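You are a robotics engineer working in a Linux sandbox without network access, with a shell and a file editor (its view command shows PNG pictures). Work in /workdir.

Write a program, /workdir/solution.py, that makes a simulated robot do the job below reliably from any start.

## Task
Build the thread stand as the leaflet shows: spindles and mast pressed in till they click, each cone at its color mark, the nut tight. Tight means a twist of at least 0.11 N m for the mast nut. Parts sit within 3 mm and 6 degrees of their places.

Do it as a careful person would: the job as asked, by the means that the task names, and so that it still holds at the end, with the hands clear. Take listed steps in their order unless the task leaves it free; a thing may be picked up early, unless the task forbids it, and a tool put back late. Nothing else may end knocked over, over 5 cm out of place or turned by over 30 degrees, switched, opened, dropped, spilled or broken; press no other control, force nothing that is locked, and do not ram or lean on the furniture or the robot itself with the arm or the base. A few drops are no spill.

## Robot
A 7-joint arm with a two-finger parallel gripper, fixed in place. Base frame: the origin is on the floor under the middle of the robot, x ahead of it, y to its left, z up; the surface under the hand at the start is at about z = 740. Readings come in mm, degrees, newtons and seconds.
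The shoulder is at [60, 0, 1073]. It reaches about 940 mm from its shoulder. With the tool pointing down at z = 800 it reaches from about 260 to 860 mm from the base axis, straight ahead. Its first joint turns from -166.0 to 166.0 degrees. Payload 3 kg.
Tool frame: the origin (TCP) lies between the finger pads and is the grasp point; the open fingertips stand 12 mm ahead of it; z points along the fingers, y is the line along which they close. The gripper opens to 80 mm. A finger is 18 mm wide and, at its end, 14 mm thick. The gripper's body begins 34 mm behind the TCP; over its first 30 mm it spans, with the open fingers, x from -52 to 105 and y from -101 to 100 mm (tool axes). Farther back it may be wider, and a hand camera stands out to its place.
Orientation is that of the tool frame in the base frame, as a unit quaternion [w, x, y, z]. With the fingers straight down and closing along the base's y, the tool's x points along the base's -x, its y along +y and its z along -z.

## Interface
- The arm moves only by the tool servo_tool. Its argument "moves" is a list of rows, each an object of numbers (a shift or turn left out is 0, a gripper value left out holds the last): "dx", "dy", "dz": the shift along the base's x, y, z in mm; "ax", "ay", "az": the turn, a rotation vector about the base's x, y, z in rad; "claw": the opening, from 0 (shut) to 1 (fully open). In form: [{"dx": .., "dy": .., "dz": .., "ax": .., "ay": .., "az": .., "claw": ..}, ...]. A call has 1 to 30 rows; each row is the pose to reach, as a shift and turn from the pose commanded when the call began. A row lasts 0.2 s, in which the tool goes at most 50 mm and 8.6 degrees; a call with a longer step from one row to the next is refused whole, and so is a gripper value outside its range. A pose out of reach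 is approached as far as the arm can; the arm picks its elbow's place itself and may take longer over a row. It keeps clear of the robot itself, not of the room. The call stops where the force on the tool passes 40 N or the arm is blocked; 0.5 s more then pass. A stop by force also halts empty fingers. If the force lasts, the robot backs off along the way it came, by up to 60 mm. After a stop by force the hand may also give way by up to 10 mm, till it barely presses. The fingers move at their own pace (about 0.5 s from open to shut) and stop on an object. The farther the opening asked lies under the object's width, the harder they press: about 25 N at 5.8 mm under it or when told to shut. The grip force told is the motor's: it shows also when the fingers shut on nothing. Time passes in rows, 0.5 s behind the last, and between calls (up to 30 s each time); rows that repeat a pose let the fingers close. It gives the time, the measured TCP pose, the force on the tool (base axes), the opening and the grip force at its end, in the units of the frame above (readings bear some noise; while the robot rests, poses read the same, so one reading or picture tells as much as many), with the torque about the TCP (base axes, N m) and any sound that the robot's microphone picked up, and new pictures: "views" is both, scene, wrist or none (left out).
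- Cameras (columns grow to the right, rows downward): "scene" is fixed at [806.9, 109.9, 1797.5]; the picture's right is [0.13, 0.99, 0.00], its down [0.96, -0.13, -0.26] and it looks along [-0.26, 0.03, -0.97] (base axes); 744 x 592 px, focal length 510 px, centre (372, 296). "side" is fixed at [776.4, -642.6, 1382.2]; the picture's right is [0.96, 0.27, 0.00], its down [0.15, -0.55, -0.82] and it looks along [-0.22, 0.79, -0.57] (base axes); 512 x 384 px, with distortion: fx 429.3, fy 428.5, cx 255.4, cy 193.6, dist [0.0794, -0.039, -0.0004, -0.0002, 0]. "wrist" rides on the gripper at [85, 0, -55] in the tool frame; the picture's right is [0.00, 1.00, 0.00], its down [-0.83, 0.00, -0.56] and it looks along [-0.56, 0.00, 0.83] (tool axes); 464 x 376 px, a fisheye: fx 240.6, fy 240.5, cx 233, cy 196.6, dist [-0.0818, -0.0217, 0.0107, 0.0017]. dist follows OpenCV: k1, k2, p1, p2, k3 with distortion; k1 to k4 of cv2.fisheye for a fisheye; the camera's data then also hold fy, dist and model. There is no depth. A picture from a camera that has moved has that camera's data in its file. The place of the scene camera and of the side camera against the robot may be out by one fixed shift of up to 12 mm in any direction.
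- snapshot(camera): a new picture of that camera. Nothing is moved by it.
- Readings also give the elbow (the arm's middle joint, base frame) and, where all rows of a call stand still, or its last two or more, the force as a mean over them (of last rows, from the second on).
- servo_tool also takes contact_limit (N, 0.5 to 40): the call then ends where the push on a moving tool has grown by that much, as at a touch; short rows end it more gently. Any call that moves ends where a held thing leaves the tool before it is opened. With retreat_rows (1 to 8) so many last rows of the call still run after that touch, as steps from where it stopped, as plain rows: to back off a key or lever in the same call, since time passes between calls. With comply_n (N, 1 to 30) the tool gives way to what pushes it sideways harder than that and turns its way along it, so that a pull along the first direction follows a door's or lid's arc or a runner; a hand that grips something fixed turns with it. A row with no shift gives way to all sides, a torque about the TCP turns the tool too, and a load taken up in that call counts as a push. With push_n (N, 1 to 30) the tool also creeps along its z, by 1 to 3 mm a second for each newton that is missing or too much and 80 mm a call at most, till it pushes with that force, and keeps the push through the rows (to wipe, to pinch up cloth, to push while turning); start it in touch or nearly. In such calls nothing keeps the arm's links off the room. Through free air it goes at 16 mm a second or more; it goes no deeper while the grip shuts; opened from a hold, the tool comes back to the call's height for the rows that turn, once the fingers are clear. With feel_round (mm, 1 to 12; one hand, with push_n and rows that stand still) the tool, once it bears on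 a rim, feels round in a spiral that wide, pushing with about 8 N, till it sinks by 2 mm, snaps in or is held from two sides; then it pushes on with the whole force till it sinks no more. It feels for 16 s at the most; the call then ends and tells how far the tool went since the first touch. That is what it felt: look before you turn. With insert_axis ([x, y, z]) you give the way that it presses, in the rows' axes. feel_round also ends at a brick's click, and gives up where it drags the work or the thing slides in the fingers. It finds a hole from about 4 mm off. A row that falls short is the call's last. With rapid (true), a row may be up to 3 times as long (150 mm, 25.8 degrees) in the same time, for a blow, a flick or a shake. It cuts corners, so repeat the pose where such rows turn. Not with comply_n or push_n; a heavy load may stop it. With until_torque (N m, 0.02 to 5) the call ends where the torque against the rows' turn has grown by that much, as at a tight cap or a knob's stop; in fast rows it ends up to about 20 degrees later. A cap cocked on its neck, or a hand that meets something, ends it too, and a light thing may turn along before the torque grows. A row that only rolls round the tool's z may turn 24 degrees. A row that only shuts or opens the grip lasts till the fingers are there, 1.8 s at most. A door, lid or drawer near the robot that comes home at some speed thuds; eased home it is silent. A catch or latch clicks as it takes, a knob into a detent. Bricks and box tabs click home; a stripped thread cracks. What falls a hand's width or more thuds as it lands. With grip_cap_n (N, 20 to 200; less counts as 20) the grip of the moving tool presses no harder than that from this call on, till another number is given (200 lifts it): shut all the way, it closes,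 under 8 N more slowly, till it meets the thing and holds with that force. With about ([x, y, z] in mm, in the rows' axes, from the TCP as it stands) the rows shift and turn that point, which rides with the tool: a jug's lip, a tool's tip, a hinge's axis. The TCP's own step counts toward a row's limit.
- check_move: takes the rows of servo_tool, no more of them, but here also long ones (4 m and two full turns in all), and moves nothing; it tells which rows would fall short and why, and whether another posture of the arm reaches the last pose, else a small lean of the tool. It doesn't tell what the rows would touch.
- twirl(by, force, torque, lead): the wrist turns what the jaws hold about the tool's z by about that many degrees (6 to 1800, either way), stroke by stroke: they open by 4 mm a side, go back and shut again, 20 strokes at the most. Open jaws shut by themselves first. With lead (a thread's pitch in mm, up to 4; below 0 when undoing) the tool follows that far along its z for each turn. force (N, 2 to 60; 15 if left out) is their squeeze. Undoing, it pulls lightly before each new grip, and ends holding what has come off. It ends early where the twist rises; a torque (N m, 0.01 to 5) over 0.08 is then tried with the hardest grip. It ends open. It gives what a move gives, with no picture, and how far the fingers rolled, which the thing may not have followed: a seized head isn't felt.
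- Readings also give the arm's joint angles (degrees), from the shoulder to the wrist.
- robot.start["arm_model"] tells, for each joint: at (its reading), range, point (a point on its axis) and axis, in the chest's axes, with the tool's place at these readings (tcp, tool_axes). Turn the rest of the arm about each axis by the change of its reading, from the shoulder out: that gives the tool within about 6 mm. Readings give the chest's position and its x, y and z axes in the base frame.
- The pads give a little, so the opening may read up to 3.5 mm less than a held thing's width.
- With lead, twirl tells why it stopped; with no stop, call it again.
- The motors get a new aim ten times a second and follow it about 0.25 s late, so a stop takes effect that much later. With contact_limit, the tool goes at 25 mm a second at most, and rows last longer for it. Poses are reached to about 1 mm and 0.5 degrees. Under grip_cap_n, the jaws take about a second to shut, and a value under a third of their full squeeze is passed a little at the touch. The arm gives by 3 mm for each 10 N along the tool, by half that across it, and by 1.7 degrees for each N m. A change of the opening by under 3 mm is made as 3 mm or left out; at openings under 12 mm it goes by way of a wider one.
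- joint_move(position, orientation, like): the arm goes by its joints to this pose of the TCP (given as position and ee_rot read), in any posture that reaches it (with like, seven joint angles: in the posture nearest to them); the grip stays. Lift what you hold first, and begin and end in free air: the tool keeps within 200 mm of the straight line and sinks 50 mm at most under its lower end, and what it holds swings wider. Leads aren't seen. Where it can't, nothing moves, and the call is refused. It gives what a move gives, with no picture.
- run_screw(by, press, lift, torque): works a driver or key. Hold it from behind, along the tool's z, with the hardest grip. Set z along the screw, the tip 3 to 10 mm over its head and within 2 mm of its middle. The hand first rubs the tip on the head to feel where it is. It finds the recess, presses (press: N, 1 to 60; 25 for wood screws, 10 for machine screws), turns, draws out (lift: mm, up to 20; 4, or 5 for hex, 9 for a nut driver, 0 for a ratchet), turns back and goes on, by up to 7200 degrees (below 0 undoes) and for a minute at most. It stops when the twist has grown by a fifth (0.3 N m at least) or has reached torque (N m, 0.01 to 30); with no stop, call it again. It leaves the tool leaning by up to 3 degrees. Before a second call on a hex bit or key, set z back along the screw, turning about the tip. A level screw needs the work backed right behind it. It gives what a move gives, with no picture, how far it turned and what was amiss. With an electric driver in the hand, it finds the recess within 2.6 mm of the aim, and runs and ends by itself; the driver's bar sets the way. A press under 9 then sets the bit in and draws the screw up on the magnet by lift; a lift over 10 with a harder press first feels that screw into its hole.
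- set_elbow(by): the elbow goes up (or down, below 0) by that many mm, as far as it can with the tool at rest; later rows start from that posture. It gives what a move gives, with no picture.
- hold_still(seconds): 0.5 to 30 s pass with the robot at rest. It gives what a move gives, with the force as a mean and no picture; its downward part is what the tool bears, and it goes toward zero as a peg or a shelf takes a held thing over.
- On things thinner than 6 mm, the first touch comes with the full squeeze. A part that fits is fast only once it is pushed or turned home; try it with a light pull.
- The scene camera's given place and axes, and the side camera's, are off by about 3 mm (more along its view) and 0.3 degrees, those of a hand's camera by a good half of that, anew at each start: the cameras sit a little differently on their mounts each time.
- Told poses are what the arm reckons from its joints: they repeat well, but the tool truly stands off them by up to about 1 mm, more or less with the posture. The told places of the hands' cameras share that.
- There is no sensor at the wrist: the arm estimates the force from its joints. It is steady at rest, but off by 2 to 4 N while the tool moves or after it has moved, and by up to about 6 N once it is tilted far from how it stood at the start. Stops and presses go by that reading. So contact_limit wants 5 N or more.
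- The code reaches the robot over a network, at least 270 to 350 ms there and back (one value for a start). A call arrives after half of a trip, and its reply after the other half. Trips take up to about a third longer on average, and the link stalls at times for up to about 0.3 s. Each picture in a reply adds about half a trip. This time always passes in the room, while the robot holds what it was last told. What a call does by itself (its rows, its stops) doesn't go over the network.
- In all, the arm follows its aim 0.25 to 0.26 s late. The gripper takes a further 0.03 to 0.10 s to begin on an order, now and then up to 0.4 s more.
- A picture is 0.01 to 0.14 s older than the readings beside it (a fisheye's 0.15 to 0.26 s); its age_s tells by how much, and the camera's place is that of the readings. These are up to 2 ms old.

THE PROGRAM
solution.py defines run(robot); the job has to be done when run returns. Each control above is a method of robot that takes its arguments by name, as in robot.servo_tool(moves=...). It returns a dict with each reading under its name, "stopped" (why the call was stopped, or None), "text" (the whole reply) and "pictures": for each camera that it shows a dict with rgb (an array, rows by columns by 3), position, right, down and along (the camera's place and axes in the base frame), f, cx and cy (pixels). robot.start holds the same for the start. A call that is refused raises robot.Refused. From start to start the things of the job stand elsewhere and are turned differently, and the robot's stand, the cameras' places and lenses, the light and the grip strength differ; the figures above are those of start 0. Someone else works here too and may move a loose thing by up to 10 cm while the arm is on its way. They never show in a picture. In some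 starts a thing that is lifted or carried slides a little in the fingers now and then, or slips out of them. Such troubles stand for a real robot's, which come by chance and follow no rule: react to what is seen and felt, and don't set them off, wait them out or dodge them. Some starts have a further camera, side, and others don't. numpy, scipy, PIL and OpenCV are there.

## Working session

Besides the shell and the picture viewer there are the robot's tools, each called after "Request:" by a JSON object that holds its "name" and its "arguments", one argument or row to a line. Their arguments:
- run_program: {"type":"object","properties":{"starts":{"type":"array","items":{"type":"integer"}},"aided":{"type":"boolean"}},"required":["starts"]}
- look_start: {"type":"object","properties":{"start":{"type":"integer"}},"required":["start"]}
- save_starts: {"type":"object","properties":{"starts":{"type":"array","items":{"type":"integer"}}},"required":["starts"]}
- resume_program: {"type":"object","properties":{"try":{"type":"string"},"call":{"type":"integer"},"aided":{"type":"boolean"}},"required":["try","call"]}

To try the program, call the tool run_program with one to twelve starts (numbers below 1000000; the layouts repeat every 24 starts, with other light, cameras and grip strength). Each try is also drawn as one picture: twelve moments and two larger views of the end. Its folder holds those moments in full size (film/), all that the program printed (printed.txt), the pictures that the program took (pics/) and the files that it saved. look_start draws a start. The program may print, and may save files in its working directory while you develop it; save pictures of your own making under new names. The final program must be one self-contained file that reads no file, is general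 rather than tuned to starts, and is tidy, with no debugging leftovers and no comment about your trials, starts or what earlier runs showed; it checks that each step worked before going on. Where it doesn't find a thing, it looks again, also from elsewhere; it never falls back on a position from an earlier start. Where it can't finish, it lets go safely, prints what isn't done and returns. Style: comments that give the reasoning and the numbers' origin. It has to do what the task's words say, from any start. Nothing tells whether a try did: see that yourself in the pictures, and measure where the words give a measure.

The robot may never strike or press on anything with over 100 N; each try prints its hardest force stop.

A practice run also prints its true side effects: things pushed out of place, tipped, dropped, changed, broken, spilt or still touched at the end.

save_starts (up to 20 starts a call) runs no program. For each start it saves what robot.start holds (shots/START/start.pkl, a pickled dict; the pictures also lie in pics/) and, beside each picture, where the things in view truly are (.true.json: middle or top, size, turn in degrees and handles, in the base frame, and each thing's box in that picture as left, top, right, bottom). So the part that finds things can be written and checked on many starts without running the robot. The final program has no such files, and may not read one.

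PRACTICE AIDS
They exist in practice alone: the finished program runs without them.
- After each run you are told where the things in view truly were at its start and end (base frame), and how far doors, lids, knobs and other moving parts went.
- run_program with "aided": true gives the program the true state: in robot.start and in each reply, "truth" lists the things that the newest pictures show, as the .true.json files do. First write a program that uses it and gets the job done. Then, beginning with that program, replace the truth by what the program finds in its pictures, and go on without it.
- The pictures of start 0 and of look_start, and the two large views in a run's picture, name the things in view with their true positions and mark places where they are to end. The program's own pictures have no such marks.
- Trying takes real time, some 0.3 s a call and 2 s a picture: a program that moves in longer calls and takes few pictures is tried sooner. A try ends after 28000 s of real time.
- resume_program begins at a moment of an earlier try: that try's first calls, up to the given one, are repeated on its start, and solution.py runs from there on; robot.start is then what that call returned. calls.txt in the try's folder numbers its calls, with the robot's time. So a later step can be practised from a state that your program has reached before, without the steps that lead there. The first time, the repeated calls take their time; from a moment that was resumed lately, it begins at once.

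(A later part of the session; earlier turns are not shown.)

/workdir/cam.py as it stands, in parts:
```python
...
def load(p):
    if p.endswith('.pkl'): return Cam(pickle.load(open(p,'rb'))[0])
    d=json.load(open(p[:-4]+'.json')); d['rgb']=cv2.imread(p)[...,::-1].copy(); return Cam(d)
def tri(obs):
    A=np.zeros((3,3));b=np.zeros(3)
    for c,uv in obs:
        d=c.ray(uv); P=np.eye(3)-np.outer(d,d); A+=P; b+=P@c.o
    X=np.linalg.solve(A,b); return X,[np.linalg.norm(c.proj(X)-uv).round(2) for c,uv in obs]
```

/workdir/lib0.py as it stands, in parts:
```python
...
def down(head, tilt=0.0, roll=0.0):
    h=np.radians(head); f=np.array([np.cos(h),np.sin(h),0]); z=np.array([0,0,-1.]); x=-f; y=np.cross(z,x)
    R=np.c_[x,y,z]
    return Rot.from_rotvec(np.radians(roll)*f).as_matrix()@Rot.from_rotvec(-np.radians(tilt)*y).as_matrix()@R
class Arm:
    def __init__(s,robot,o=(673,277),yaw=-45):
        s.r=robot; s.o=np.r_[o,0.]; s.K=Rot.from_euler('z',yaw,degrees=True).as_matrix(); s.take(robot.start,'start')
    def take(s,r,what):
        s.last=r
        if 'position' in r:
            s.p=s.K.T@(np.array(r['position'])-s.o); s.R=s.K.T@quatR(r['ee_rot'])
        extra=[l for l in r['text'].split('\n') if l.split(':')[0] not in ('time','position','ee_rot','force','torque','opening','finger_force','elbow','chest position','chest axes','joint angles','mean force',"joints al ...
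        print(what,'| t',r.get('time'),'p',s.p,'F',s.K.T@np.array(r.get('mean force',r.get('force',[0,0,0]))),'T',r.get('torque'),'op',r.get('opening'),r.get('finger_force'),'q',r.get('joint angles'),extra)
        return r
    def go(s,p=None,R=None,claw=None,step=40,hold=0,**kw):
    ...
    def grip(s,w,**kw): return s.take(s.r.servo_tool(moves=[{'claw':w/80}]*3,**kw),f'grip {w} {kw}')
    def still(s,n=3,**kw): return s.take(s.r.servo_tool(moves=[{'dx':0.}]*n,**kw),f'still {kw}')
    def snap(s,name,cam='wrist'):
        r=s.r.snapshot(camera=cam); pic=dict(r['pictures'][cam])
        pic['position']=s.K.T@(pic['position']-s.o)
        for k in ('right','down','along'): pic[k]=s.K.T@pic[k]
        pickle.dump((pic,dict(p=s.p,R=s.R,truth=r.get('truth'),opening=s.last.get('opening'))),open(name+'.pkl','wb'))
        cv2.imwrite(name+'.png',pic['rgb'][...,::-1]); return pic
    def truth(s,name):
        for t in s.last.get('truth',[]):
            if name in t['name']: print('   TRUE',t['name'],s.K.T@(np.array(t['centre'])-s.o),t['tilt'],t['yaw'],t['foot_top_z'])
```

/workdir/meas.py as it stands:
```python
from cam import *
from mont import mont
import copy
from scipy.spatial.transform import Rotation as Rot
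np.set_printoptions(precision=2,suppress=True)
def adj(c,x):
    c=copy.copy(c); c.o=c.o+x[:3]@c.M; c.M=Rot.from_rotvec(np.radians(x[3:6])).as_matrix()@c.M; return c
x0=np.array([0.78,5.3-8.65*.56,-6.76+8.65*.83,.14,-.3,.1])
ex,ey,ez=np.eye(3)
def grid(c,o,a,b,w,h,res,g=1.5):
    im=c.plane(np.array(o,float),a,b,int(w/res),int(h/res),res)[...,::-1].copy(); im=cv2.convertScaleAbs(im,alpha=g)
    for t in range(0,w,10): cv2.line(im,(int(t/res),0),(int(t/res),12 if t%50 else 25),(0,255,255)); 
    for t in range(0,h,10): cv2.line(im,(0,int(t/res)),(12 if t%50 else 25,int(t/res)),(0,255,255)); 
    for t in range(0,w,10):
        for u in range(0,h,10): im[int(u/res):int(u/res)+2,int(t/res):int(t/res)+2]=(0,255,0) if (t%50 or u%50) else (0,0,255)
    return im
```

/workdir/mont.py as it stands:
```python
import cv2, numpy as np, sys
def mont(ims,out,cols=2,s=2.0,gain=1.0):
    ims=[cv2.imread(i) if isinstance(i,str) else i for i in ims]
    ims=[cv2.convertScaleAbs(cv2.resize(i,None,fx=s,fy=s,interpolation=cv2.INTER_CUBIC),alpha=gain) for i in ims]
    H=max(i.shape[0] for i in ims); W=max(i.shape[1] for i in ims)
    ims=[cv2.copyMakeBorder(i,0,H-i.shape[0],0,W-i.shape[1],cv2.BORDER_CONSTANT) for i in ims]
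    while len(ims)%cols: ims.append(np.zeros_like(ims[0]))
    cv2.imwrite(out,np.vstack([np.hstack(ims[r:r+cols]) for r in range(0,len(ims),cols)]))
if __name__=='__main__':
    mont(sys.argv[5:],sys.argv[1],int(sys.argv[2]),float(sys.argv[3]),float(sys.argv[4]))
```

View /workdir/v/a.png

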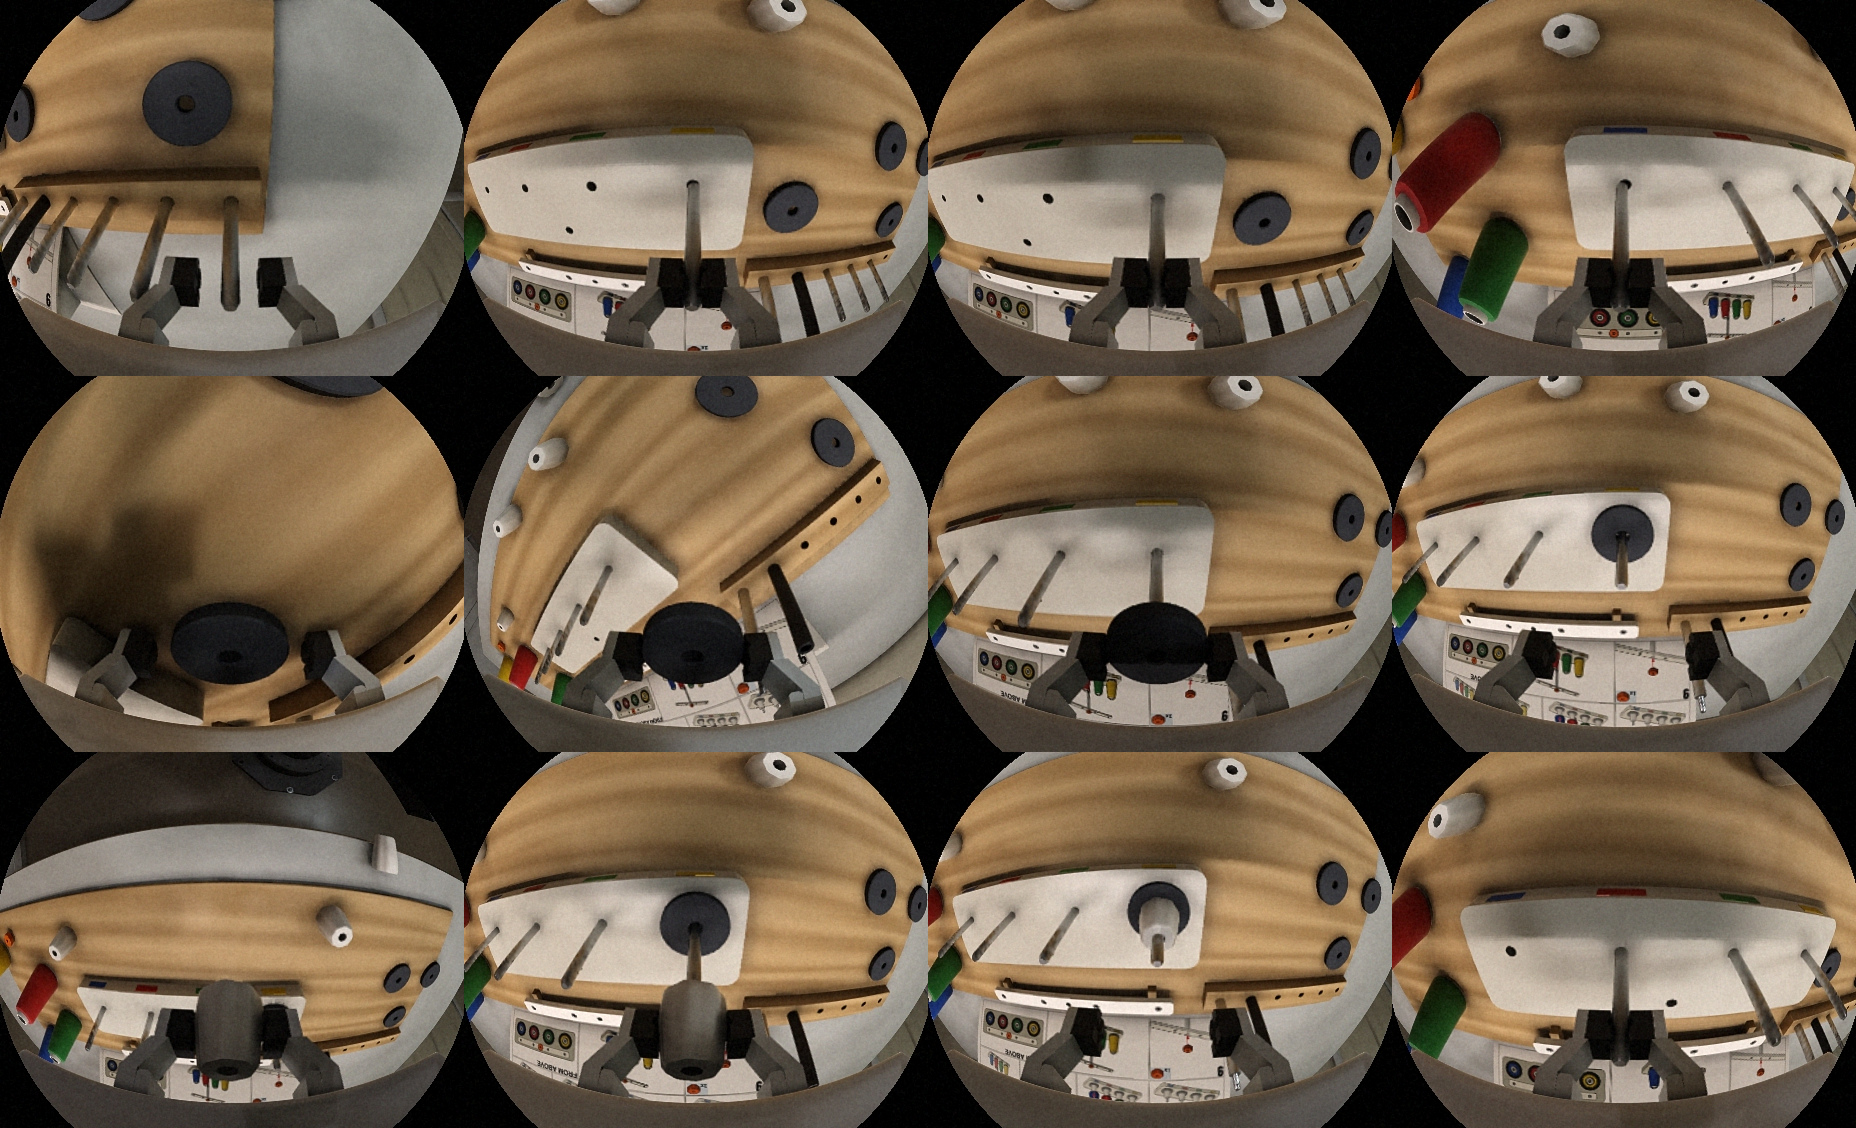

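```bash
cd /workdir; python3 - <<'E'
s=open('lib0.py').read()
s=s.replace("print(what,'| t',","print(f'{time.time()-T0:.0f}',what,'| t',").replace("class Arm:","T0=time.time()\nclass Arm:")
s=s.replace("if name in t['name']: print(","if name in t['name'] and s.seen.get(tuple(t['centre']))!=t['yaw']: s.seen[tuple(t['centre'])]=t['yaw']; print(").replace("s.r=robot;","s.r=robot; s.seen={};")
open('lib0.py','w').write(s)
E
cat lib0.py > solution.py; cat >> solution.py <<'E'
def run(robot):
    a=Arm(robot)
    print(time.time())
    Rb=down(0,0,17); zt=Rb[:,2]; print(zt)
    g=np.array([0,0,765.])-6*zt
    a.go((0,-50,950),Rb,claw=34,hold=1)
    a.go(g-60*zt,hold=1)
    a.go(g,step=6,contact_limit=6); a.snap('bar_pre')
    a.grip(0); a.truth('bar')
    a.go(g+[0,-5,30],step=10,hold=1); a.truth('bar'); a.snap('bar_held')
    a.go((0,-50,960),hold=1); a.truth('bar')
    Rp=down(90,0,17)
    a.go((-480,-170,960),Rp,hold=1); a.snap('bar_park0')
    a.go((-480,-170,770),hold=1)
    a.go((-480,-170,745),step=4,contact_limit=6); a.truth('bar')
    a.grip(40); a.truth('bar'); a.go(a.p-60*Rp[:,2],hold=1); a.truth('bar'); a.snap('bar_park1')
    a.go((-480,-170,960),down(45),hold=1)
    mh=np.array([0.15,-80.8])
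    for nm,x,z0 in (('lm',-225,771),('um',-185,873)):
        a.go((x,-10,960),down(45),claw=28,hold=1)
        a.go((x,-10,856),step=25,hold=1); a.grip(0)
        a.go((x,-10,890),step=15); a.go((x,-10,1010),hold=1); a.snap(nm+'_held')
        a.go((*mh,1010),hold=1)
        a.go((*mh,z0+107+6),hold=2); a.snap(nm+'_over')
        a.go((*mh,z0+107-20),step=4,contact_limit=7)
        if a.p[2]>z0+100: a.still(5,push_n=12,feel_round=4)
        if 'snap' not in a.last['text']: a.go(a.p-[0,0,12],step=3,contact_limit=28)
        a.snap(nm+'_in')
        a.grip(30); a.go((*mh,1020),hold=1); a.snap(nm+'_done')
    a.go((*mh,1040),down(90),hold=1); a.snap('stud0')
    a.go((mh[0],mh[1]+40,1030),down(90),hold=1); a.snap('stud1')
    t=[t for t in a.last['truth'] if 'bar' in t['name']][0]; c=a.K.T@(np.array(t['centre'])-a.o); yaw=t['yaw']+45
    a.go((*c[:2],1030),down(yaw),claw=36,hold=1)
    a.go((*c[:2],775),hold=1); a.go((*c[:2],753.5),step=6,contact_limit=6); a.grip(0); a.truth('bar')
    a.go((*c[:2],1030),hold=1); a.snap('bar2_held'); a.truth('bar')
    a.go((*mh,1030),down(0),hold=1)
    a.go((*mh,1010),hold=2); a.snap('bar_over'); a.truth('bar')
    a.go((*mh,975),step=4,contact_limit=6); a.truth('bar')
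    if a.p[2]>995: a.still(5,push_n=6,feel_round=4); a.truth('bar')
    a.snap('bar_on'); a.grip(36); a.go((*mh,1040),hold=1); a.truth('bar'); a.snap('bar_done')
    a.go((325,-230,1040),down(45),claw=45,hold=1); a.go((325,-230,900),hold=1); a.snap('nut0')
    print(time.time())
E
```

```text
(no output)
```

Request:
{"name": "run_program", "arguments": {
  "starts": [0,24],
  "aided": true
}}

```text
start 0: the program ran to its end; ended at 131 s after 74 calls; force stops 7, the hardest at 63 N; side effects: none; picture: runs/006_start0/film.png
truly, at the start (base frame, mm): foam pad middle [370.0, 483.0, 753.0], turned -49.0 degrees; cone holder middle [379.0, 215.0, 768.0], turned 179.0 degrees; yellow thread cone middle [806.0, -137.0, 802.0], turned -66.0 degrees; foam pad middle [467.0, 351.0, 753.0], turned 126.0 degrees; cone holder middle [283.0, 195.0, 754.0], turned -44.0 degrees; green thread cone middle [800.0, 72.0, 802.0], turned -45.0 degrees; foam pad middle [272.0, 445.0, 753.0], turned -148.0 degrees; cone holder middle [439.0, 132.0, 768.0], turned 9.0 degrees; red thread cone middle [726.0, -2.0, 802.0], turned -45.0 degrees; foam pad middle [339.0, 378.0, 753.0], turned -155.0 degrees; cone holder middle [613.0, 12.0, 768.0], turned -10.0 degrees; blue thread cone middle [923.0, 51.0, 802.0], turned 125.0 degrees; thread guide bar middle [673.0, 277.0, 765.0], turned -45.0 degrees; spindle middle [394.0, 542.0, 794.0], turned -45.0 degrees; spindle middle [422.0, 514.0, 794.0], turned -45.0 degrees; spindle middle [450.0, 486.0, 794.0], turned -45.0 degrees
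truly, at the end (base frame, mm): foam pad middle [370.0, 483.0, 753.0], turned -49.0 degrees; cone holder middle [379.0, 215.0, 768.0], turned 179.0 degrees; yellow thread cone middle [806.0, -137.0, 802.0], turned -66.0 degrees; foam pad middle [467.0, 351.0, 753.0], turned 126.0 degrees; cone holder middle [283.0, 195.0, 754.0], turned -44.0 degrees; green thread cone middle [801.0, 72.0, 802.0], turned -45.0 degrees; foam pad middle [272.0, 446.0, 753.0], turned -148.0 degrees; cone holder middle [439.0, 132.0, 768.0], turned 9.0 degrees; red thread cone middle [726.0, -2.0, 802.0], turned -45.0 degrees; foam pad middle [339.0, 378.0, 753.0], turned -155.0 degrees; cone holder middle [613.0, 12.0, 768.0], turned -10.0 degrees; blue thread cone middle [924.0, 51.0, 802.0], turned 125.0 degrees; thread guide bar middle [670.0, 275.0, 765.0], turned -46.0 degrees; spindle middle [394.0, 542.0, 794.0], turned -45.0 degrees; spindle middle [422.0, 514.0, 794.0], turned -45.0 degrees; spindle middle [451.0, 486.0, 794.0], turned -45.0 degrees
 on the tool changed by as much as was asked; the commanded pose now lies on the row's line, as far along as the tool got"]
282 grip 0 {} | t 97.2 p [  5.09  -1.7  933.7 ] F [ 0.49 -0.1   3.21] T [-0.03, 0.12, -0.01] op 0.0 19.6 q [37.4, 38.9, -15.9, 81.6, 3.9, 73.7, 68.3] ['stops so far: 7, the hardest at 63 N']
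287 go [  -0.71   -3.54 1030.  ] None {} | t 98.9 p [  -0.57   -3.39 1030.2 ] F [0.71 0.71 1.6 ] T [-0.07, 0.17, -0.05] op 0.0 19.5 q [37.7, 33.3, -16.3, 76.3, 2.6, 84.1, 68.6] ['stops so far: 7, the hardest at 63 N']
290 go [   0.15  -80.8  1030.  ] None {} | t 100.9 p [   0.42  -81.18 1029.2 ] F [-0.42  0.99  1.4 ] T [-0.07, 0.05, 0.06] op 0.0 20.0 q [37.5, 11.2, -16.9, 110.9, 4.1, 58.5, 63.5] ['stops so far: 7, the hardest at 63 N']
293 go [   0.15  -80.8  1010.  ] None {} | t 102.3 p [  -0.35  -80.54 1010.3 ] F [0.11 0.79 0.84] T [0.03, 0.0, -0.07] op 0.0 19.5 q [37.3, 12.6, -16.7, 112.0, 4.6, 56.2, 63.2] ['stops so far: 7, the hardest at 63 N']
299 go [  0.15 -80.8  975.  ] None {'contact_limit': 6} | t 104.5 p [   0.   -79.9 1001.5] F [ 0.   -0.71  3.4 ] T [0.02, -0.09, 0.07] op 0.0 19.6 q [37.1, 13.3, -16.4, 112.5, 4.8, 55.1, 63.0] ['stops so far: 7, the hardest at 63 N', "stopped in row 5: the force on the tool changed by as much as was asked; the commanded pose now lies on the row's line, as far along as the tool got"]
410 still {'push_n': 6, 'feel_round': 4} | t 121.9 p [  -0.28  -79.05 1001.4 ] F [ 0.27 -0.42  7.58] T [0.03, -0.03, -0.04] op 0.0 19.7 q [36.2, 13.3, -15.4, 112.4, 4.5, 54.9, 62.9] ['the tool went since the first touch: [0.0, 0.7, 0.0]', 'stops so far: 7, the hardest at 63 N']
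422 grip 36 {} | t 124.4 p [  -0.21  -79.27 1001.4 ] F [ 0.07 -0.64  1.61] T [0.11, -0.04, -0.07] op 36.0 0.0 q [36.2, 13.3, -15.4, 112.4, 4.5, 55.0, 63.0] ['stops so far: 7, the hardest at 63 N']
424 go [   0.15  -80.8  1040.  ] None {} | t 125.6 p [  -0.35  -79.97 1036.9 ] F [-0.07  0.21  1.5 ] T [-0.02, -0.02, 0.01] op 36.0 0.1 q [36.3, 10.8, -15.5, 110.2, 3.5, 59.6, 64.2] ['stops so far: 7, the hardest at 63 N']
428 go [ 325. -230. 1040.] 45 {} | t 128.8 p [ 325.27 -231.51 1040.3 ] F [ 0.49 -0.78  1.4 ] T [0.1, 0.07, 0.11] op 45.0 0.0 q [5.3, 27.8, -19.0, 85.8, 9.7, 68.0, -15.3] ['stops so far: 7, the hardest at 63 N']
432 go [ 325. -230.  900.] None {} | t 130.6 p [ 325.06 -229.17  899.6 ] F [0.99 0.14 1.2 ] T [0.04, 0.09, 0.01] op 45.0 0.1 q [5.6, 37.1, -18.2, 92.7, 14.1, 52.4, -17.8] ['stops so far: 7, the hardest at 63 N']
1798940597.6880424

start 24: the program ran to its end; ended at 110 s after 67 calls; force stops 0; side effects: none; picture: runs/006_start24/film.png
truly, at the start (base frame, mm): foam pad middle [370.0, 483.0, 753.0], turned -49.0 degrees; cone holder middle [379.0, 215.0, 768.0], turned 179.0 degrees; yellow thread cone middle [806.0, -137.0, 802.0], turned -66.0 degrees; foam pad middle [467.0, 351.0, 753.0], turned 126.0 degrees; cone holder middle [283.0, 195.0, 754.0], turned -44.0 degrees; green thread cone middle [800.0, 72.0, 802.0], turned -45.0 degrees; foam pad middle [272.0, 445.0, 753.0], turned -148.0 degrees; cone holder middle [439.0, 132.0, 768.0], turned 9.0 degrees; red thread cone middle [726.0, -2.0, 802.0], turned -45.0 degrees; foam pad middle [339.0, 378.0, 753.0], turned -155.0 degrees; cone holder middle [613.0, 12.0, 768.0], turned -10.0 degrees; blue thread cone middle [923.0, 51.0, 802.0], turned 125.0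 degrees; thread guide bar middle [673.0, 277.0, 765.0], turned -45.0 degrees; spindle middle [394.0, 542.0, 794.0], turned -45.0 degrees; spindle middle [422.0, 514.0, 794.0], turned -45.0 degrees; spindle middle [450.0, 486.0, 794.0], turned -45.0 degrees
truly, at the end (base frame, mm): foam pad middle [370.0, 483.0, 753.0], turned -49.0 degrees; cone holder middle [379.0, 215.0, 768.0], turned 179.0 degrees; yellow thread cone middle [806.0, -137.0, 802.0], turned -66.0 degrees; foam pad middle [467.0, 351.0, 753.0], turned 126.0 degrees; cone holder middle [283.0, 195.0, 754.0], turned -44.0 degrees; green thread cone middle [800.0, 72.0, 802.0], turned -45.0 degrees; foam pad middle [272.0, 445.0, 753.0], turned -148.0 degrees; cone holder middle [439.0, 132.0, 768.0], turned 9.0 degrees; red thread cone middle [726.0, -2.0, 802.0], turned -45.0 degrees; foam pad middle [339.0, 378.0, 753.0], turned -155.0 degrees; cone holder middle [613.0, 12.0, 768.0], turned -10.0 degrees; blue thread cone middle [924.0, 51.0, 802.0], turned 125.0 degrees; thread guide bar middle [616.0, 220.0, 975.0], turned -45.0 degrees; spindle middle [394.0, 542.0, 794.0], turned -45.0 degrees; spindle middle [422.0, 514.0, 794.0], turned -45.0 degrees; spindle middle [450.0, 486.0, 794.0], turned -45.0 degrees
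 t 84.0 p [-478.78 -170.06 1030.4 ] F [ 0.14 -1.27  1.2 ] T [0.1, 0.08, -0.13] op 35.7 0.0 q [59.3, -2.4, 13.2, 127.7, 0.9, 54.6, 26.8] []
220 go [-478.71 -170.41  775.  ] None {} | t 86.4 p [-478.22 -170.77  774.6 ] F [0.21 0.21 1.1 ] T [-0.03, 0.05, 0.07] op 35.7 0.0 q [65.9, 28.0, 5.7, 132.0, -7.1, 20.2, 32.5] []
223 go [-478.71 -170.41  753.5 ] None {'contact_limit': 6} | t 88.1 p [-478.64 -170.48  754.1 ] F [ 1.63 -0.07  2.9 ] T [0.14, 0.07, 0.1] op 35.7 0.1 q [66.5, 31.2, 5.1, 130.9, -7.7, 18.0, 33.0] []
226 grip 0 {} | t 89.7 p [-478.5  -170.62  754.1 ] F [ 1.61 -0.1   2.99] T [0.09, 0.06, 0.11] op 21.0 26.2 q [66.5, 31.2, 5.1, 131.0, -7.7, 18.0, 33.0] []
232 go [-478.71 -170.41 1030.  ] None {} | t 92.1 p [-479.14 -169.99 1029.8 ] F [1.06 0.07 0.7 ] T [0.22, 0.12, -0.05] op 21.0 26.1 q [61.3, -2.3, 11.3, 127.6, 0.9, 54.6, 26.9] []
   TRUE thread guide bar [-479.42 -169.71 1020.  ] 0 45.0 [1016.0, 1024.0]
242 go [   0.15  -80.8  1030.  ] None {} | t 96.3 p [   0.57  -81.18 1030.  ] F [-0.85 -0.28 -0.2 ] T [0.13, 0.02, -0.01] op 21.0 26.2 q [37.0, 11.1, -16.3, 111.0, 3.4, 58.4, 64.3] []
246 go [   0.15  -80.8  1010.  ] None {} | t 97.7 p [  -0.42  -80.19 1009.8 ] F [-0.06  0.34  0.92] T [0.01, -0.05, 0.12] op 21.0 25.8 q [36.8, 12.4, -15.9, 112.3, 3.9, 55.8, 64.0] []
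   TRUE thread guide bar [   0.    -80.61 1000.  ] 0 -45.0 [995.0, 1004.0]
256 go [  0.15 -80.8  975.  ] None {'contact_limit': 6} | t 100.8 p [  0.07 -80.26 985.1 ] F [-1.13 -0.71  1.4 ] T [0.03, -0.15, 0.18] op 21.0 26.1 q [36.4, 14.2, -15.5, 113.7, 4.6, 52.6, 63.5] ["stopped in row 9: the force on the tool changed by as much as was asked; the commanded pose now lies on the row's line, as far along as the tool got"]
   TRUE thread guide bar [  0.   -80.61 975.  ] 0 -45.0 [971.0, 980.0]
267 grip 36 {} | t 102.8 p [  0.07 -80.26 985.1 ] F [-1.21 -0.37  0.84] T [-0.05, -0.17, 0.14] op 36.0 0.0 q [36.4, 14.2, -15.5, 113.7, 4.6, 52.6, 63.5] []
270 go [   0.15  -80.8  1040.  ] None {} | t 104.2 p [   0.28  -81.03 1039.9 ] F [ 0.   -0.71 -0.2 ] T [0.17, -0.16, -0.02] op 36.0 0.1 q [36.4, 10.4, -15.6, 110.3, 3.1, 59.7, 64.5] []
274 go [ 325. -230. 1040.] 45 {} | t 107.7 p [ 324.56 -230.23 1039.6 ] F [-0.28  1.27  0.3 ] T [0.06, -0.02, -0.15] op 44.8 0.1 q [5.6, 28.1, -19.1, 85.4, 9.6, 68.4, -14.8] []
277 go [ 325. -230.  900.] None {} | t 109.5 p [ 324.99 -230.23  900.5 ] F [-0.42  0.28  0.3 ] T [0.04, 0.02, -0.03] op 44.8 0.0 q [5.8, 37.1, -18.5, 92.6, 13.9, 52.9, -17.4] []
1798940442.638231
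```

```bash
cd /workdir; cat > show.sh <<'E'
#!/bin/bash
sed -e 's/ T \[[^]]*\]//; s/ q \[[^]]*\]//; s/the force on the tool changed by as much as was asked; the commanded pose now lies on the row.s line, as far along as the tool got/LIMIT/; s/ None {}//; s/  */ /g' $1/printed.txt | cut -c1-300
E
chmod +x show.sh; ls runs; ./show.sh $(ls -d runs/*_start0 | tail -1); grep -E '^1[0-9]{9}|heard|stopped' $(ls -d runs/*_start24 | tail -1)/printed.txt | sed -e 's/ T \[[^]]*\]//; s/ q \[[^]]*\]//' | cut -c1-190
```

```text
003_start0
004_start0
005_start0
006_start0
006_start24
0 start | t 0.0 p [-117.95 -204.21 1092.7 ] F [0. 0. 0.] op 79.9 0.1 []
1798940165.0519154
[ 0. 0.29 -0.96]
3 go [ 0. -50. 950.] 34 {} | t 2.3 p [ 0.42 -50.06 949.7 ] F [-2.12 -0.14 1.3 ] op 34.2 0.1 []
5 go [ 0. -19.3 828.12] | t 4.1 p [ -0.71 -18.67 827.9 ] F [-1.27 0.57 1. ] op 34.2 0.1 []
9 go [ 0. -1.75 770.74] None {'contact_limit': 6} | t 7.3 p [ 0.35 -2.19 771.4 ] F [-0.49 0.07 1.8 ] op 34.2 0.0 []
18 grip 0 {} | t 9.3 p [ 0.28 -2.26 771.7 ] F [-0.37 0.38 2.16] op 22.1 24.9 []
 TRUE thread guide bar [ 0. 0. 765.] 0 -45.0 [761.0, 769.0]
24 go [ 0. -6.75 800.74] | t 11.2 p [ 0. -6.93 800. ] F [-0.21 0.21 1.2 ] op 0.0 18.5 ['stopped in row 4: the held thing left the tool; the commanded pose is now the measured one']
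 TRUE thread guide bar [ -0.71 -3.54 765. ] 0 -46.0 [761.0, 769.0]
27 go [ 0. -50. 960.] | t 13.7 p [ 0. -50.06 960.5 ] F [-0.28 0.28 1.1 ] op 0.0 18.3 []
32 go [-480. -170. 960.] | t 17.3 p [-480.2 -170.2 959.6] F [0.85 0. 1.7 ] op 0.0 18.6 []
35 go [-480. -170. 770.] | t 19.7 p [-479.98 -170.27 769.8 ] F [0.49 1.63 2.6 ] op 0.0 18.5 []
38 go [-480. -170. 745.] None {'contact_limit': 6} | t 21.7 p [-480.05 -169.78 755.4 ] F [-0.14 0.42 2.9 ] op 0.0 18.6 ["stopped in row 6: LIMIT"]
40 grip 40 {} | t 23.3 p [-485.43 -169.63 761.3 ] F [-11.29 -0.62 12.53] op 36.7 0.0 []
42 go [-467.89 -169.63 818.68] | t 24.7 p [-462.59 -170.13 812.5 ] F [0.21 0.07 1. ] op 40.0 0.1 []
46 go [-480. -170. 960.] | t 27.4 p [-479.35 -170.2 960.7 ] F [ 0.35 -0.07 1.5 ] op 40.0 0.1 []
49 go [-225. -10. 960.] 28 {} | t 30.0 p [-224.65 -9.55 959.7 ] F [-0.35 0.64 2. ] op 28.1 0.1 []
52 go [-225. -10. 856.] | t 31.9 p [-226.06 -9.97 856. ] F [ 0.57 -0.71 3. ] op 28.1 0.0 []
59 grip 0 {} | t 33.5 p [-225.99 -10.04 856.1 ] F [ 0.53 -0.62 2.95] op 14.0 25.8 []
65 go [-225. -10. 890.] | t 35.0 p [-224.72 -10.04 889.9 ] F [0.28 0. 1. ] op 14.0 24.6 []
69 go [-225. -10. 1010.] | t 36.7 p [-224.93 -10.39 1010.2 ] F [0.14 1.41 0.3 ] op 14.0 25.6 []
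75 go [ 0.15 -80.8 1010. ] | t 39.5 p [ 0.21 -80.68 1009.7 ] F [-0.85 1.13 2.4 ] op 14.0 24.7 []
79 go [ 0.15 -80.8 884. ] | t 41.5 p [ 0.35 -80.54 883.9 ] F [0.68 0.07 0.24] op 14.0 25.3 []
90 go [ 0.15 -80.8 858. ] None {'contact_limit': 7} | t 44.4 p [ 0.28 -80.89 861.6 ] F [-0.21 1.2 1.6 ] op 14.0 24.8 ["stopped in row 7: LIMIT"]
100 go [ 0.28 -80.89 849.6 ] None {'contact_limit': 28} | t 46.0 p [ 0.07 -80.12 860.4 ] F [-4.17 -8.13 24.2 ] op 14.0 25.5 ['heard: snap']
116 grip 30 {} | t 49.5 p [ -0.57 -81.18 860.3 ] F [-1.12 0.62 1.83] op 30.1 0.1 []
118 go [ 0.15 -80.8 1020. ] | t 51.3 p [ 0.71 -80.33 1009.4 ] F [0.57 0.28 1.1 ] op 30.1 0.1 []
122 go [-185. -10. 960.] 28 {} | t 54.1 p [-185.26 -9.9 959.5 ] F [1.27 1.27 1.6 ] op 27.0 0.1 []
125 go [-185. -10. 856.] | t 56.1 p [-184.91 -9.97 855.9 ] F [0.21 0.92 1.2 ] op 27.0 0.0 []
132 grip 0 {} | t 57.7 p [-184.7 -10.04 856.1 ] F [0.06 0.91 1.2 ] op 11.9 25.1 []
140 go [-185. -10. 890.] | t 59.1 p [-185.26 -9.9 890.4 ] F [0.28 1.56 1.4 ] op 11.9 25.5 []
143 go [-185. -10. 1010.] | t 60.7 p [-185.12 -10.18 1010.1 ] F [ 0.57 -0.42 0.3 ] op 11.9 24.9 []
151 go [ 0.15 -80.8 1010. ] | t 63.1 p [ 0.71 -81.03 1009.9 ] F [-0.28 0.28 0.8 ] op 11.9 24.7 []
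155 go [ 0.15 -80.8 986. ] | t 64.5 p [ 0.28 -80.19 985.7 ] F [0.69 0.69 0.47] op 11.9 25.2 []
166 go [ 0.15 -80.8 960. ] None {'contact_limit': 7} | t 67.2 p [ 0.07 -81.25 961.6 ] F [0.92 0.07 3.4 ] op 11.9 24.4 []
177 go [ 0.07 -81.25 949.6 ] None {'contact_limit': 28} | t 68.8 p [ 0.57 -79.9 960.4 ] F [-0.64 -3.75 23.5 ] op 11.9 25.1 ['heard: snap']
190 grip 30 {} | t 71.8 p [ 0.42 -80.19 960.4 ] F [ 0.03 -0.14 1.75] op 29.9 0.1 []
192 go [ 0.15 -80.8 1020. ] | t 73.2 p [ -0.78 -81.95 1007.8 ] F [-0. 1.56 1.5 ] op 29.9 0.1 []
196 go [ 0.15 -80.8 1040. ] | t 75.9 p [ 0.14 -80.75 1040.1 ] F [ 1.13 -0.71 1.3 ] op 29.9 0.1 []
199 go [ 0.15 -40.8 1030. ] | t 77.7 p [ 0.35 -40.66 1029.1 ] F [ 0.42 -0.28 2.4 ] op 29.9 0.1 []
205 go [ -0.71 -3.54 1030. ] 36 {} | t 81.6 p [ -0.78 -3.32 1030.6 ] F [-0.14 -0. 2.2 ] op 35.8 0.0 []
209 go [ -0.71 -3.54 775. ] | t 83.1 p [ 0.78 -4.03 954.4 ] F [0.07 0.35 1.7 ] op 35.8 0.0 ['stops so far: 1, the hardest at 63 N', 'stopped in row 4: the force on the tool passed its limit at 63 N (the readings are from after the stop); the commanded pose is now the measured one']
217 go [ 0.04 -3.78 853.95] | t 85.0 p [ 2.62 -3.18 949.6 ] F [-0.07 -0.21 0.6 ] op 35.8 0.0 ['stops so far: 2, the hardest at 63 N', 'stopped in row 6: the force on the tool passed its limit at 44 N (the readings are from after the stop); the commanded pose is now the measured one']
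227 go [ 0.95 -3.36 851.55] | t 86.9 p [ 3.96 -2.4 945.3 ] F [0.57 0.85 2.1 ] op 35.8 0.0 ['stops so far: 3, the hardest at 63 N', 'stopped in row 6: the force on the tool passed its limit at 43 N (the readings are from after the stop); the commanded pose is now the measured one']
237 go [ 1.63 -2.97 849.4 ] | t 88.7 p [ 4.74 -1.34 941.5 ] F [1.13 2.12 0.8 ] op 35.8 0.1 ['stops so far: 4, the hardest at 63 N', 'stopped in row 6: the force on the tool passed its limit at 44 N (the readings are from after the stop); the commanded pose is now the measured one']
247 go [ 2.02 -2.44 847.5 ] | t 90.6 p [ 4.95 -1.84 938.7 ] F [0.28 0. 0.8 ] op 35.8 0.1 ['stops so far: 5, the hardest at 63 N', 'stopped in row 6: the force on the tool passed its limit at 44 N (the readings are from after the stop); the commanded pose is now the measured one']
256 go [ 2.12 -2.69 846.1 ] | t 92.5 p [ 4.95 -1.7 935.2 ] F [-0.49 1.2 0.8 ] op 35.8 0.1 ['stops so far: 6, the hardest at 63 N', 'stopped in row 6: the force on the tool passed its limit at 44 N (the readings are from after the stop); the commanded pose is now the measured one']
266 go [ 2.12 -2.62 844.35] | t 94.4 p [ 5.59 -2.76 932.8 ] F [-0.07 0.35 2. ] op 35.8 0.0 ['stops so far: 7, the hardest at 63 N', 'stopped in row 6: the force on the tool passed its limit at 45 N (the readings are from after the stop); the commanded pose is now the measured one']
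273 go [ -0.71 -3.54 753.5 ] None {'contact_limit': 6} | t 95.7 p [ 5.3 -1.63 933.5 ] F [ 0.21 -0.49 2.7 ] op 35.8 0.1 ['stops so far: 7, the hardest at 63 N', "stopped in row 2: LIMIT"]
282 grip 0 {} | t 97.2 p [ 5.09 -1.7 933.7 ] F [ 0.49 -0.1 3.21] op 0.0 19.6 ['stops so far: 7, the hardest at 63 N']
287 go [ -0.71 -3.54 1030. ] | t 98.9 p [ -0.57 -3.39 1030.2 ] F [0.71 0.71 1.6 ] op 0.0 19.5 ['stops so far: 7, the hardest at 63 N']
290 go [ 0.15 -80.8 1030. ] | t 100.9 p [ 0.42 -81.18 1029.2 ] F [-0.42 0.99 1.4 ] op 0.0 20.0 ['stops so far: 7, the hardest at 63 N']
293 go [ 0.15 -80.8 1010. ] | t 102.3 p [ -0.35 -80.54 1010.3 ] F [0.11 0.79 0.84] op 0.0 19.5 ['stops so far: 7, the hardest at 63 N']
299 go [ 0.15 -80.8 975. ] None {'contact_limit': 6} | t 104.5 p [ 0. -79.9 1001.5] F [ 0. -0.71 3.4 ] op 0.0 19.6 ['stops so far: 7, the hardest at 63 N', "stopped in row 5: LIMIT"]
410 still {'push_n': 6, 'feel_round': 4} | t 121.9 p [ -0.28 -79.05 1001.4 ] F [ 0.27 -0.42 7.58] op 0.0 19.7 ['the tool went since the first touch: [0.0, 0.7, 0.0]', 'stops so far: 7, the hardest at 63 N']
422 grip 36 {} | t 124.4 p [ -0.21 -79.27 1001.4 ] F [ 0.07 -0.64 1.61] op 36.0 0.0 ['stops so far: 7, the hardest at 63 N']
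424 go [ 0.15 -80.8 1040. ] | t 125.6 p [ -0.35 -79.97 1036.9 ] F [-0.07 0.21 1.5 ] op 36.0 0.1 ['stops so far: 7, the hardest at 63 N']
428 go [ 325. -230. 1040.] 45 {} | t 128.8 p [ 325.27 -231.51 1040.3 ] F [ 0.49 -0.78 1.4 ] op 45.0 0.0 ['stops so far: 7, the hardest at 63 N']
432 go [ 325. -230. 900.] | t 130.6 p [ 325.06 -229.17 899.6 ] F [0.99 0.14 1.2 ] op 45.0 0.1 ['stops so far: 7, the hardest at 63 N']
1798940597.6880424
1798940165.0869656
49 go [-480. -170.  745.] None {'contact_limit': 6} | t 22.5 p [-479.91 -170.2   759.1 ] F [-1.2   0.64  2.2 ] op 22.0 25.7 ["stopped in row 5: the force on the tool changed by as much as wa
99 go [  0.15 -80.8  858.  ] None {'contact_limit': 7} | t 45.5 p [  0.07 -81.11 861.8 ] F [0.57 0.57 1.3 ] op 14.0 25.7 ["stopped in row 7: the force on the tool changed by as much as was a
109 go [  0.07 -81.11 849.8 ] None {'contact_limit': 28} | t 47.2 p [  0.07 -80.4  860.4 ] F [-3.39 -6.36 23.5 ] op 14.0 25.5 ['heard: snap']
175 go [  0.15 -80.8  960.  ] None {'contact_limit': 7} | t 69.1 p [  0.49 -80.82 962.2 ] F [-0.78 -0.35  3.1 ] op 11.9 25.8 ["stopped in row 7: the force on the tool changed by as much as w
187 go [  0.49 -80.82 950.2 ] None {'contact_limit': 28} | t 70.7 p [  0.99 -79.76 960.9 ] F [-1.77 -3.61 21.5 ] op 11.9 25.7 ['heard: snap']
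256 go [  0.15 -80.8  975.  ] None {'contact_limit': 6} | t 100.8 p [  0.07 -80.26 985.1 ] F [-1.13 -0.71  1.4 ] op 21.0 26.1 ["stopped in row 9: the force on the tool changed by as much as 
1798940442.638231
```

```bash
cd /workdir
./show.sh runs/006_start24 | sed -n 4,22p; tail -3 runs/006_start24/calls.txt; cd runs/006_start24;  python3 ../../mont.py ../../v/a.png 4 1 1.4 bar_pre.png bar_held.png bar_park0.png bar_park1.png lm_over.png lm_done.png um_over.png stud0.png bar2_held.png bar_over.png bar_done.png nut0.png
```

```text
4 go [ 0. -50. 950.] 34 {} | t 2.9 p [ 0.21 -50.42 949.9 ] F [-0.14 -1.41 -0.8 ] op 34.3 0.0 []
6 go [ 0. -19.3 828.12] | t 4.7 p [ -0.14 -18.81 828.3 ] F [-0.35 -0.35 1.2 ] op 34.3 0.0 []
11 go [ 0. -1.75 770.74] None {'contact_limit': 6} | t 8.0 p [ -0.07 -1.91 770.5 ] F [ 0.71 -1.27 1.9 ] op 34.3 0.1 []
20 grip 0 {} | t 10.1 p [ -0.14 -1.98 770.5 ] F [ 0.47 -1.15 1.71] op 22.0 25.8 []
 TRUE thread guide bar [ 0. 0. 765.] 0 -45.0 [761.0, 769.0]
26 go [ 0. -6.75 800.74] | t 11.9 p [ 0.71 -6.79 800.7 ] F [ 0.07 -0.21 -0.6 ] op 22.0 25.5 []
 TRUE thread guide bar [ 0.71 -4.95 795. ] 0 -45.0 [791.0, 799.0]
31 go [ 0. -50. 960.] | t 14.5 p [ -0.42 -49.78 960.3 ] F [ 0.57 0.42 -0.2 ] op 22.0 25.8 []
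 TRUE thread guide bar [ 0. -48.08 955. ] 0 -45.0 [951.0, 959.0]
39 go [-480. -170. 960.] | t 18.1 p [-480.69 -170.41 959.8 ] F [0.07 1.34 0.4 ] op 22.0 25.8 []
45 go [-480. -170. 770.] | t 20.6 p [-479.28 -169.71 769.9 ] F [-0.85 0.14 -0.4 ] op 22.0 25.5 []
49 go [-480. -170. 745.] None {'contact_limit': 6} | t 22.5 p [-479.91 -170.2 759.1 ] F [-1.2 0.64 2.2 ] op 22.0 25.7 ["stopped in row 5: LIMIT"]
 TRUE thread guide bar [-481.54 -170.41 753. ] 1 45.0 [749.0, 758.0]
52 grip 40 {} | t 24.1 p [-481.68 -170.13 761.2 ] F [-4.94 -0.16 5.46] op 38.8 0.0 []
 TRUE thread guide bar [-478.71 -170.41 744. ] 0 45.0 [740.0, 748.0]
54 go [-464.14 -170.13 818.58] | t 25.6 p [-461.88 -169.85 816.2 ] F [-0.78 0.35 -0.4 ] op 39.9 0.1 []
58 go [-480. -170. 960.] | t 28.3 p [-480.13 -169.85 960.3 ] F [ 0.42 -0.28 -0.4 ] op 39.9 0.1 []
62 go [-225. -10. 960.] 28 {} | t 31.1 p [-224.93 -10.11 959.4 ] F [-0.64 -0.07 -0.4 ] op 28.0 0.0 []
65 go [-225. -10. 856.] | t 33.1 p [-225.5 -10.39 856.3 ] F [ 0.28 -1.56 1.3 ] op 28.0 0.1 []
65 107.7 s servo_tool
66 109.5 s servo_tool
67 109.9 s snapshot
```

View /workdir/v/a.png

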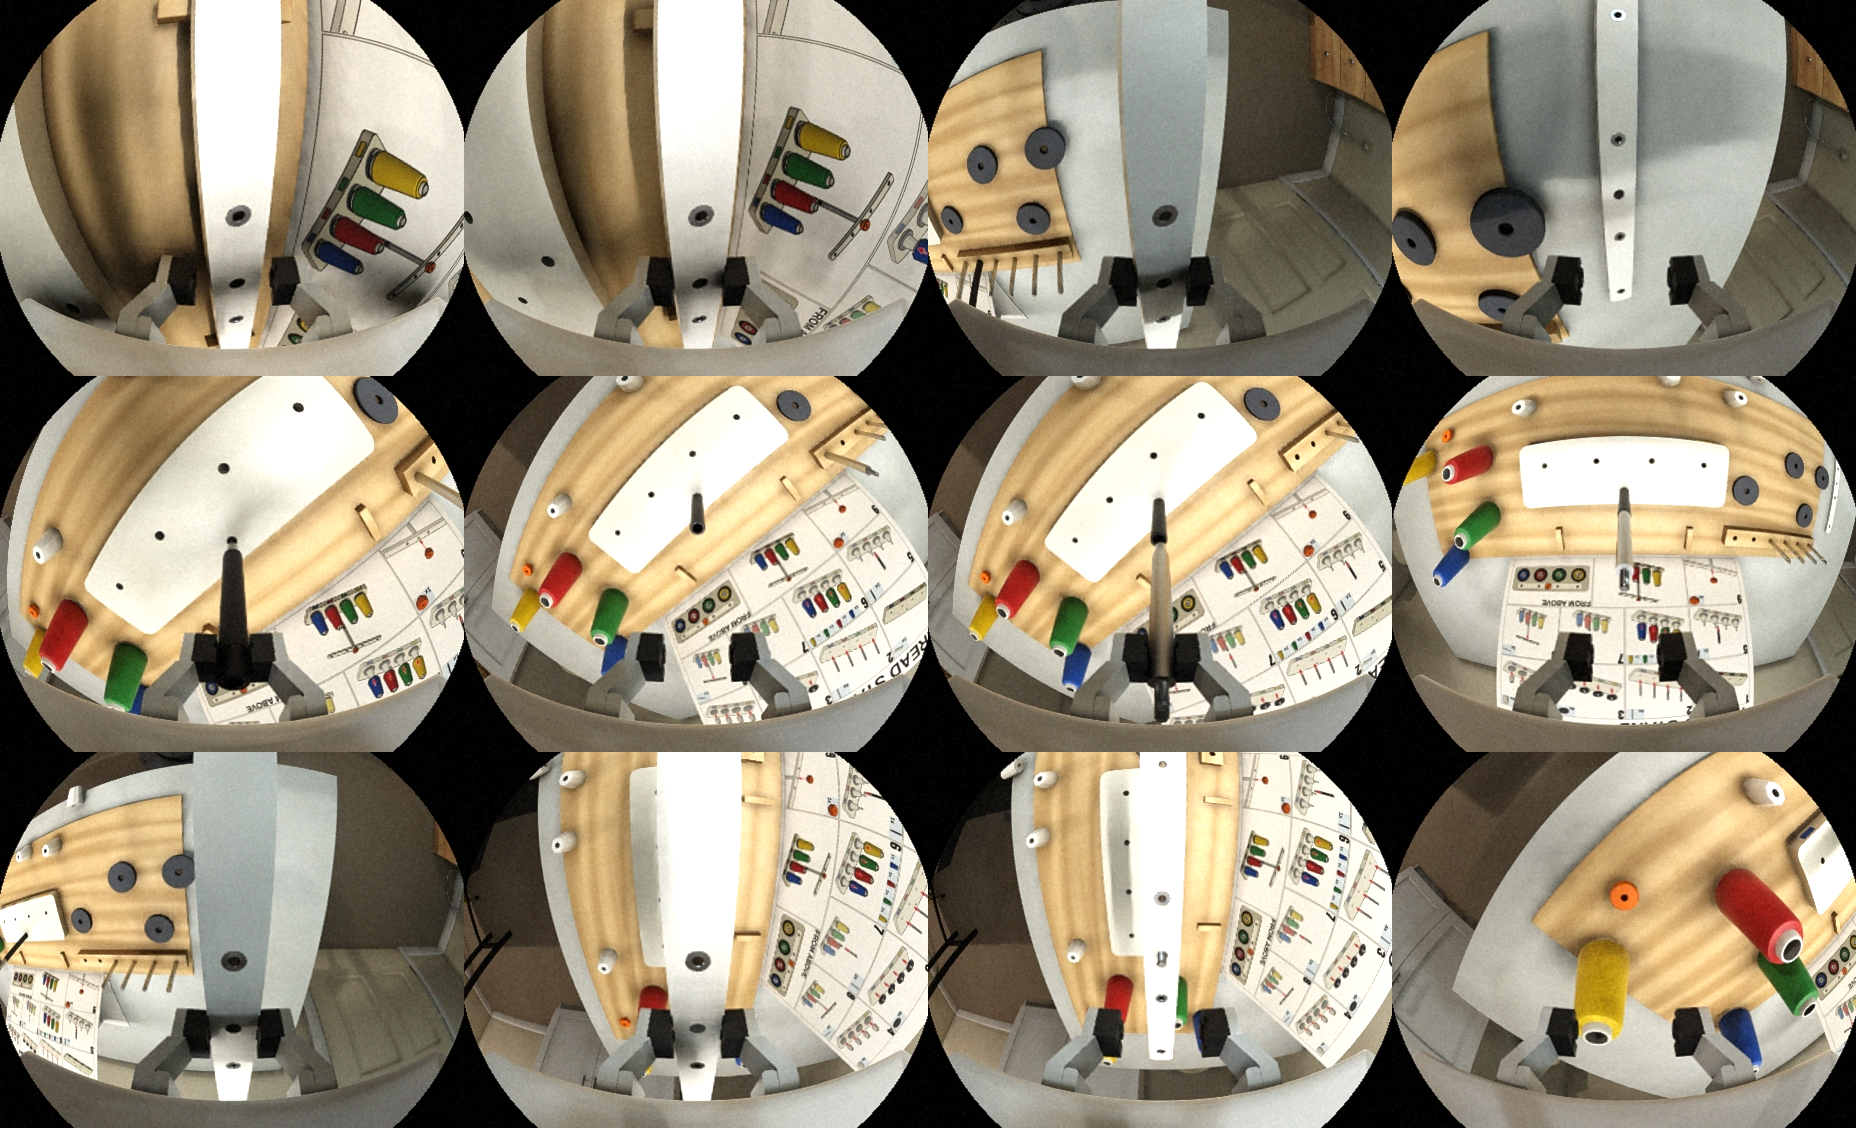

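```bash
cd /workdir; sed -i 's/x0=np.array(\[0.78,5.3-8.65\*.56,-6.76+8.65\*.83/x0=np.array([0.78,5.3-6.65*.56,-6.76+6.65*.83/' meas.py; cat > t.py <<'E'
from meas import *
d='runs/004_start0/'
print(x0)
obs=[]
for n in ('n0','n1','c1','c0'):
    c=adj(load(d+n+'.pkl'),x0); im=c.rgb.astype(float)
    m=((im[...,0]>1.9*im[...,1])&(im[...,1]>2.5*im[...,2])&(im[...,0]>90)).astype(np.uint8)
    k,lab,st,ce=cv2.connectedComponentsWithStats(m); i=1+np.argmax(st[1:,4]); x,y,w,h,_=st[i]
    sub=im[y:y+h,x:x+w,0]; hull=np.zeros(m.shape,np.uint8); cv2.fillConvexPoly(hull,cv2.convexHull(np.argwhere(lab==i)[:,::-1].astype(np.int32)),1); hull=cv2.erode(hull,np.ones((5,5)))
    wgt=hull*np.clip(0.5*np.percentile(sub,80)-im[...,0],0,30); Y,X=np.indices(m.shape); uv=np.array([(wgt*X).sum(),(wgt*Y).sum()])/wgt.sum(); obs.append((c,uv)); print(uv)
X,e=tri(obs); print(X,e)
E
python3 t.py
```

```text
[ 0.78  1.58 -1.24  0.14 -0.3   0.1 ]
[257.51 202.18]
[287.19 251.15]
[150.38 211.04]
[157.89 237.01]
[ 319.21 -235.84  765.05] [np.float64(0.11), np.float64(0.1), np.float64(0.2), np.float64(0.2)]
```

```bash
cd /workdir; cat lib0.py > solution.py; cat >> solution.py <<'E'
def run(robot):
    a=Arm(robot); r=robot.servo_tool(moves=[{'dx':0.}]) if 'position' not in robot.start else None
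    if r: a.take(r,'x')
    mh=np.array([0.15,-80.8]); n=np.array([319.2,-235.8])
    # yellow cone out of the way first: tilted grasp test
    a.go((300,-220,960),down(0),claw=70,hold=1)
    a.go((387,-199,960),down(35,20),hold=1)
    zt=a.R[:,2]; g=np.array([387,-199,836.])
    a.go(g-60*zt,hold=1); a.go(g,step=15,hold=1); a.snap('cone_pre'); a.grip(0); a.truth('yellow')
    a.go(g+[0,0,130],hold=1); a.truth('yellow'); a.snap('cone_held')
    a.go((60,-230,966),hold=1); a.go((60,-230,845),hold=1); a.truth('yellow'); a.go((60,-230,826),step=4,contact_limit=5); a.truth('yellow')
    a.grip(60); a.go(a.p-70*zt,hold=1); a.truth('yellow')
    a.go((60,-230,960),down(90),hold=1)
    a.go((*n,960),down(135),claw=42,hold=1); a.go((*n,790),hold=1); a.go((*n,765),step=6,contact_limit=6); a.snap('nut_pre'); a.grip(0)
    a.go((*n,1040),hold=1); a.snap('nut_held')
    a.go((*mh,1040),down(90),hold=1); a.go((*mh,1010),hold=2); a.snap('nut_over')
    a.go((*mh,990),step=3,contact_limit=5); a.truth('bar'); a.snap('nut_on')
    for i in range(6):
        r=a.take(robot.twirl(by=720,force=15,torque=0.15,lead=1.0),'twirl'); a.truth('bar'); a.snap(f'nut_tw{i}')
        if r['stopped']: break
    a.go(a.p+[0,0,50],claw=50,hold=1); a.truth('bar'); a.snap('nut_done')
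E
```

```text
(no output)
```

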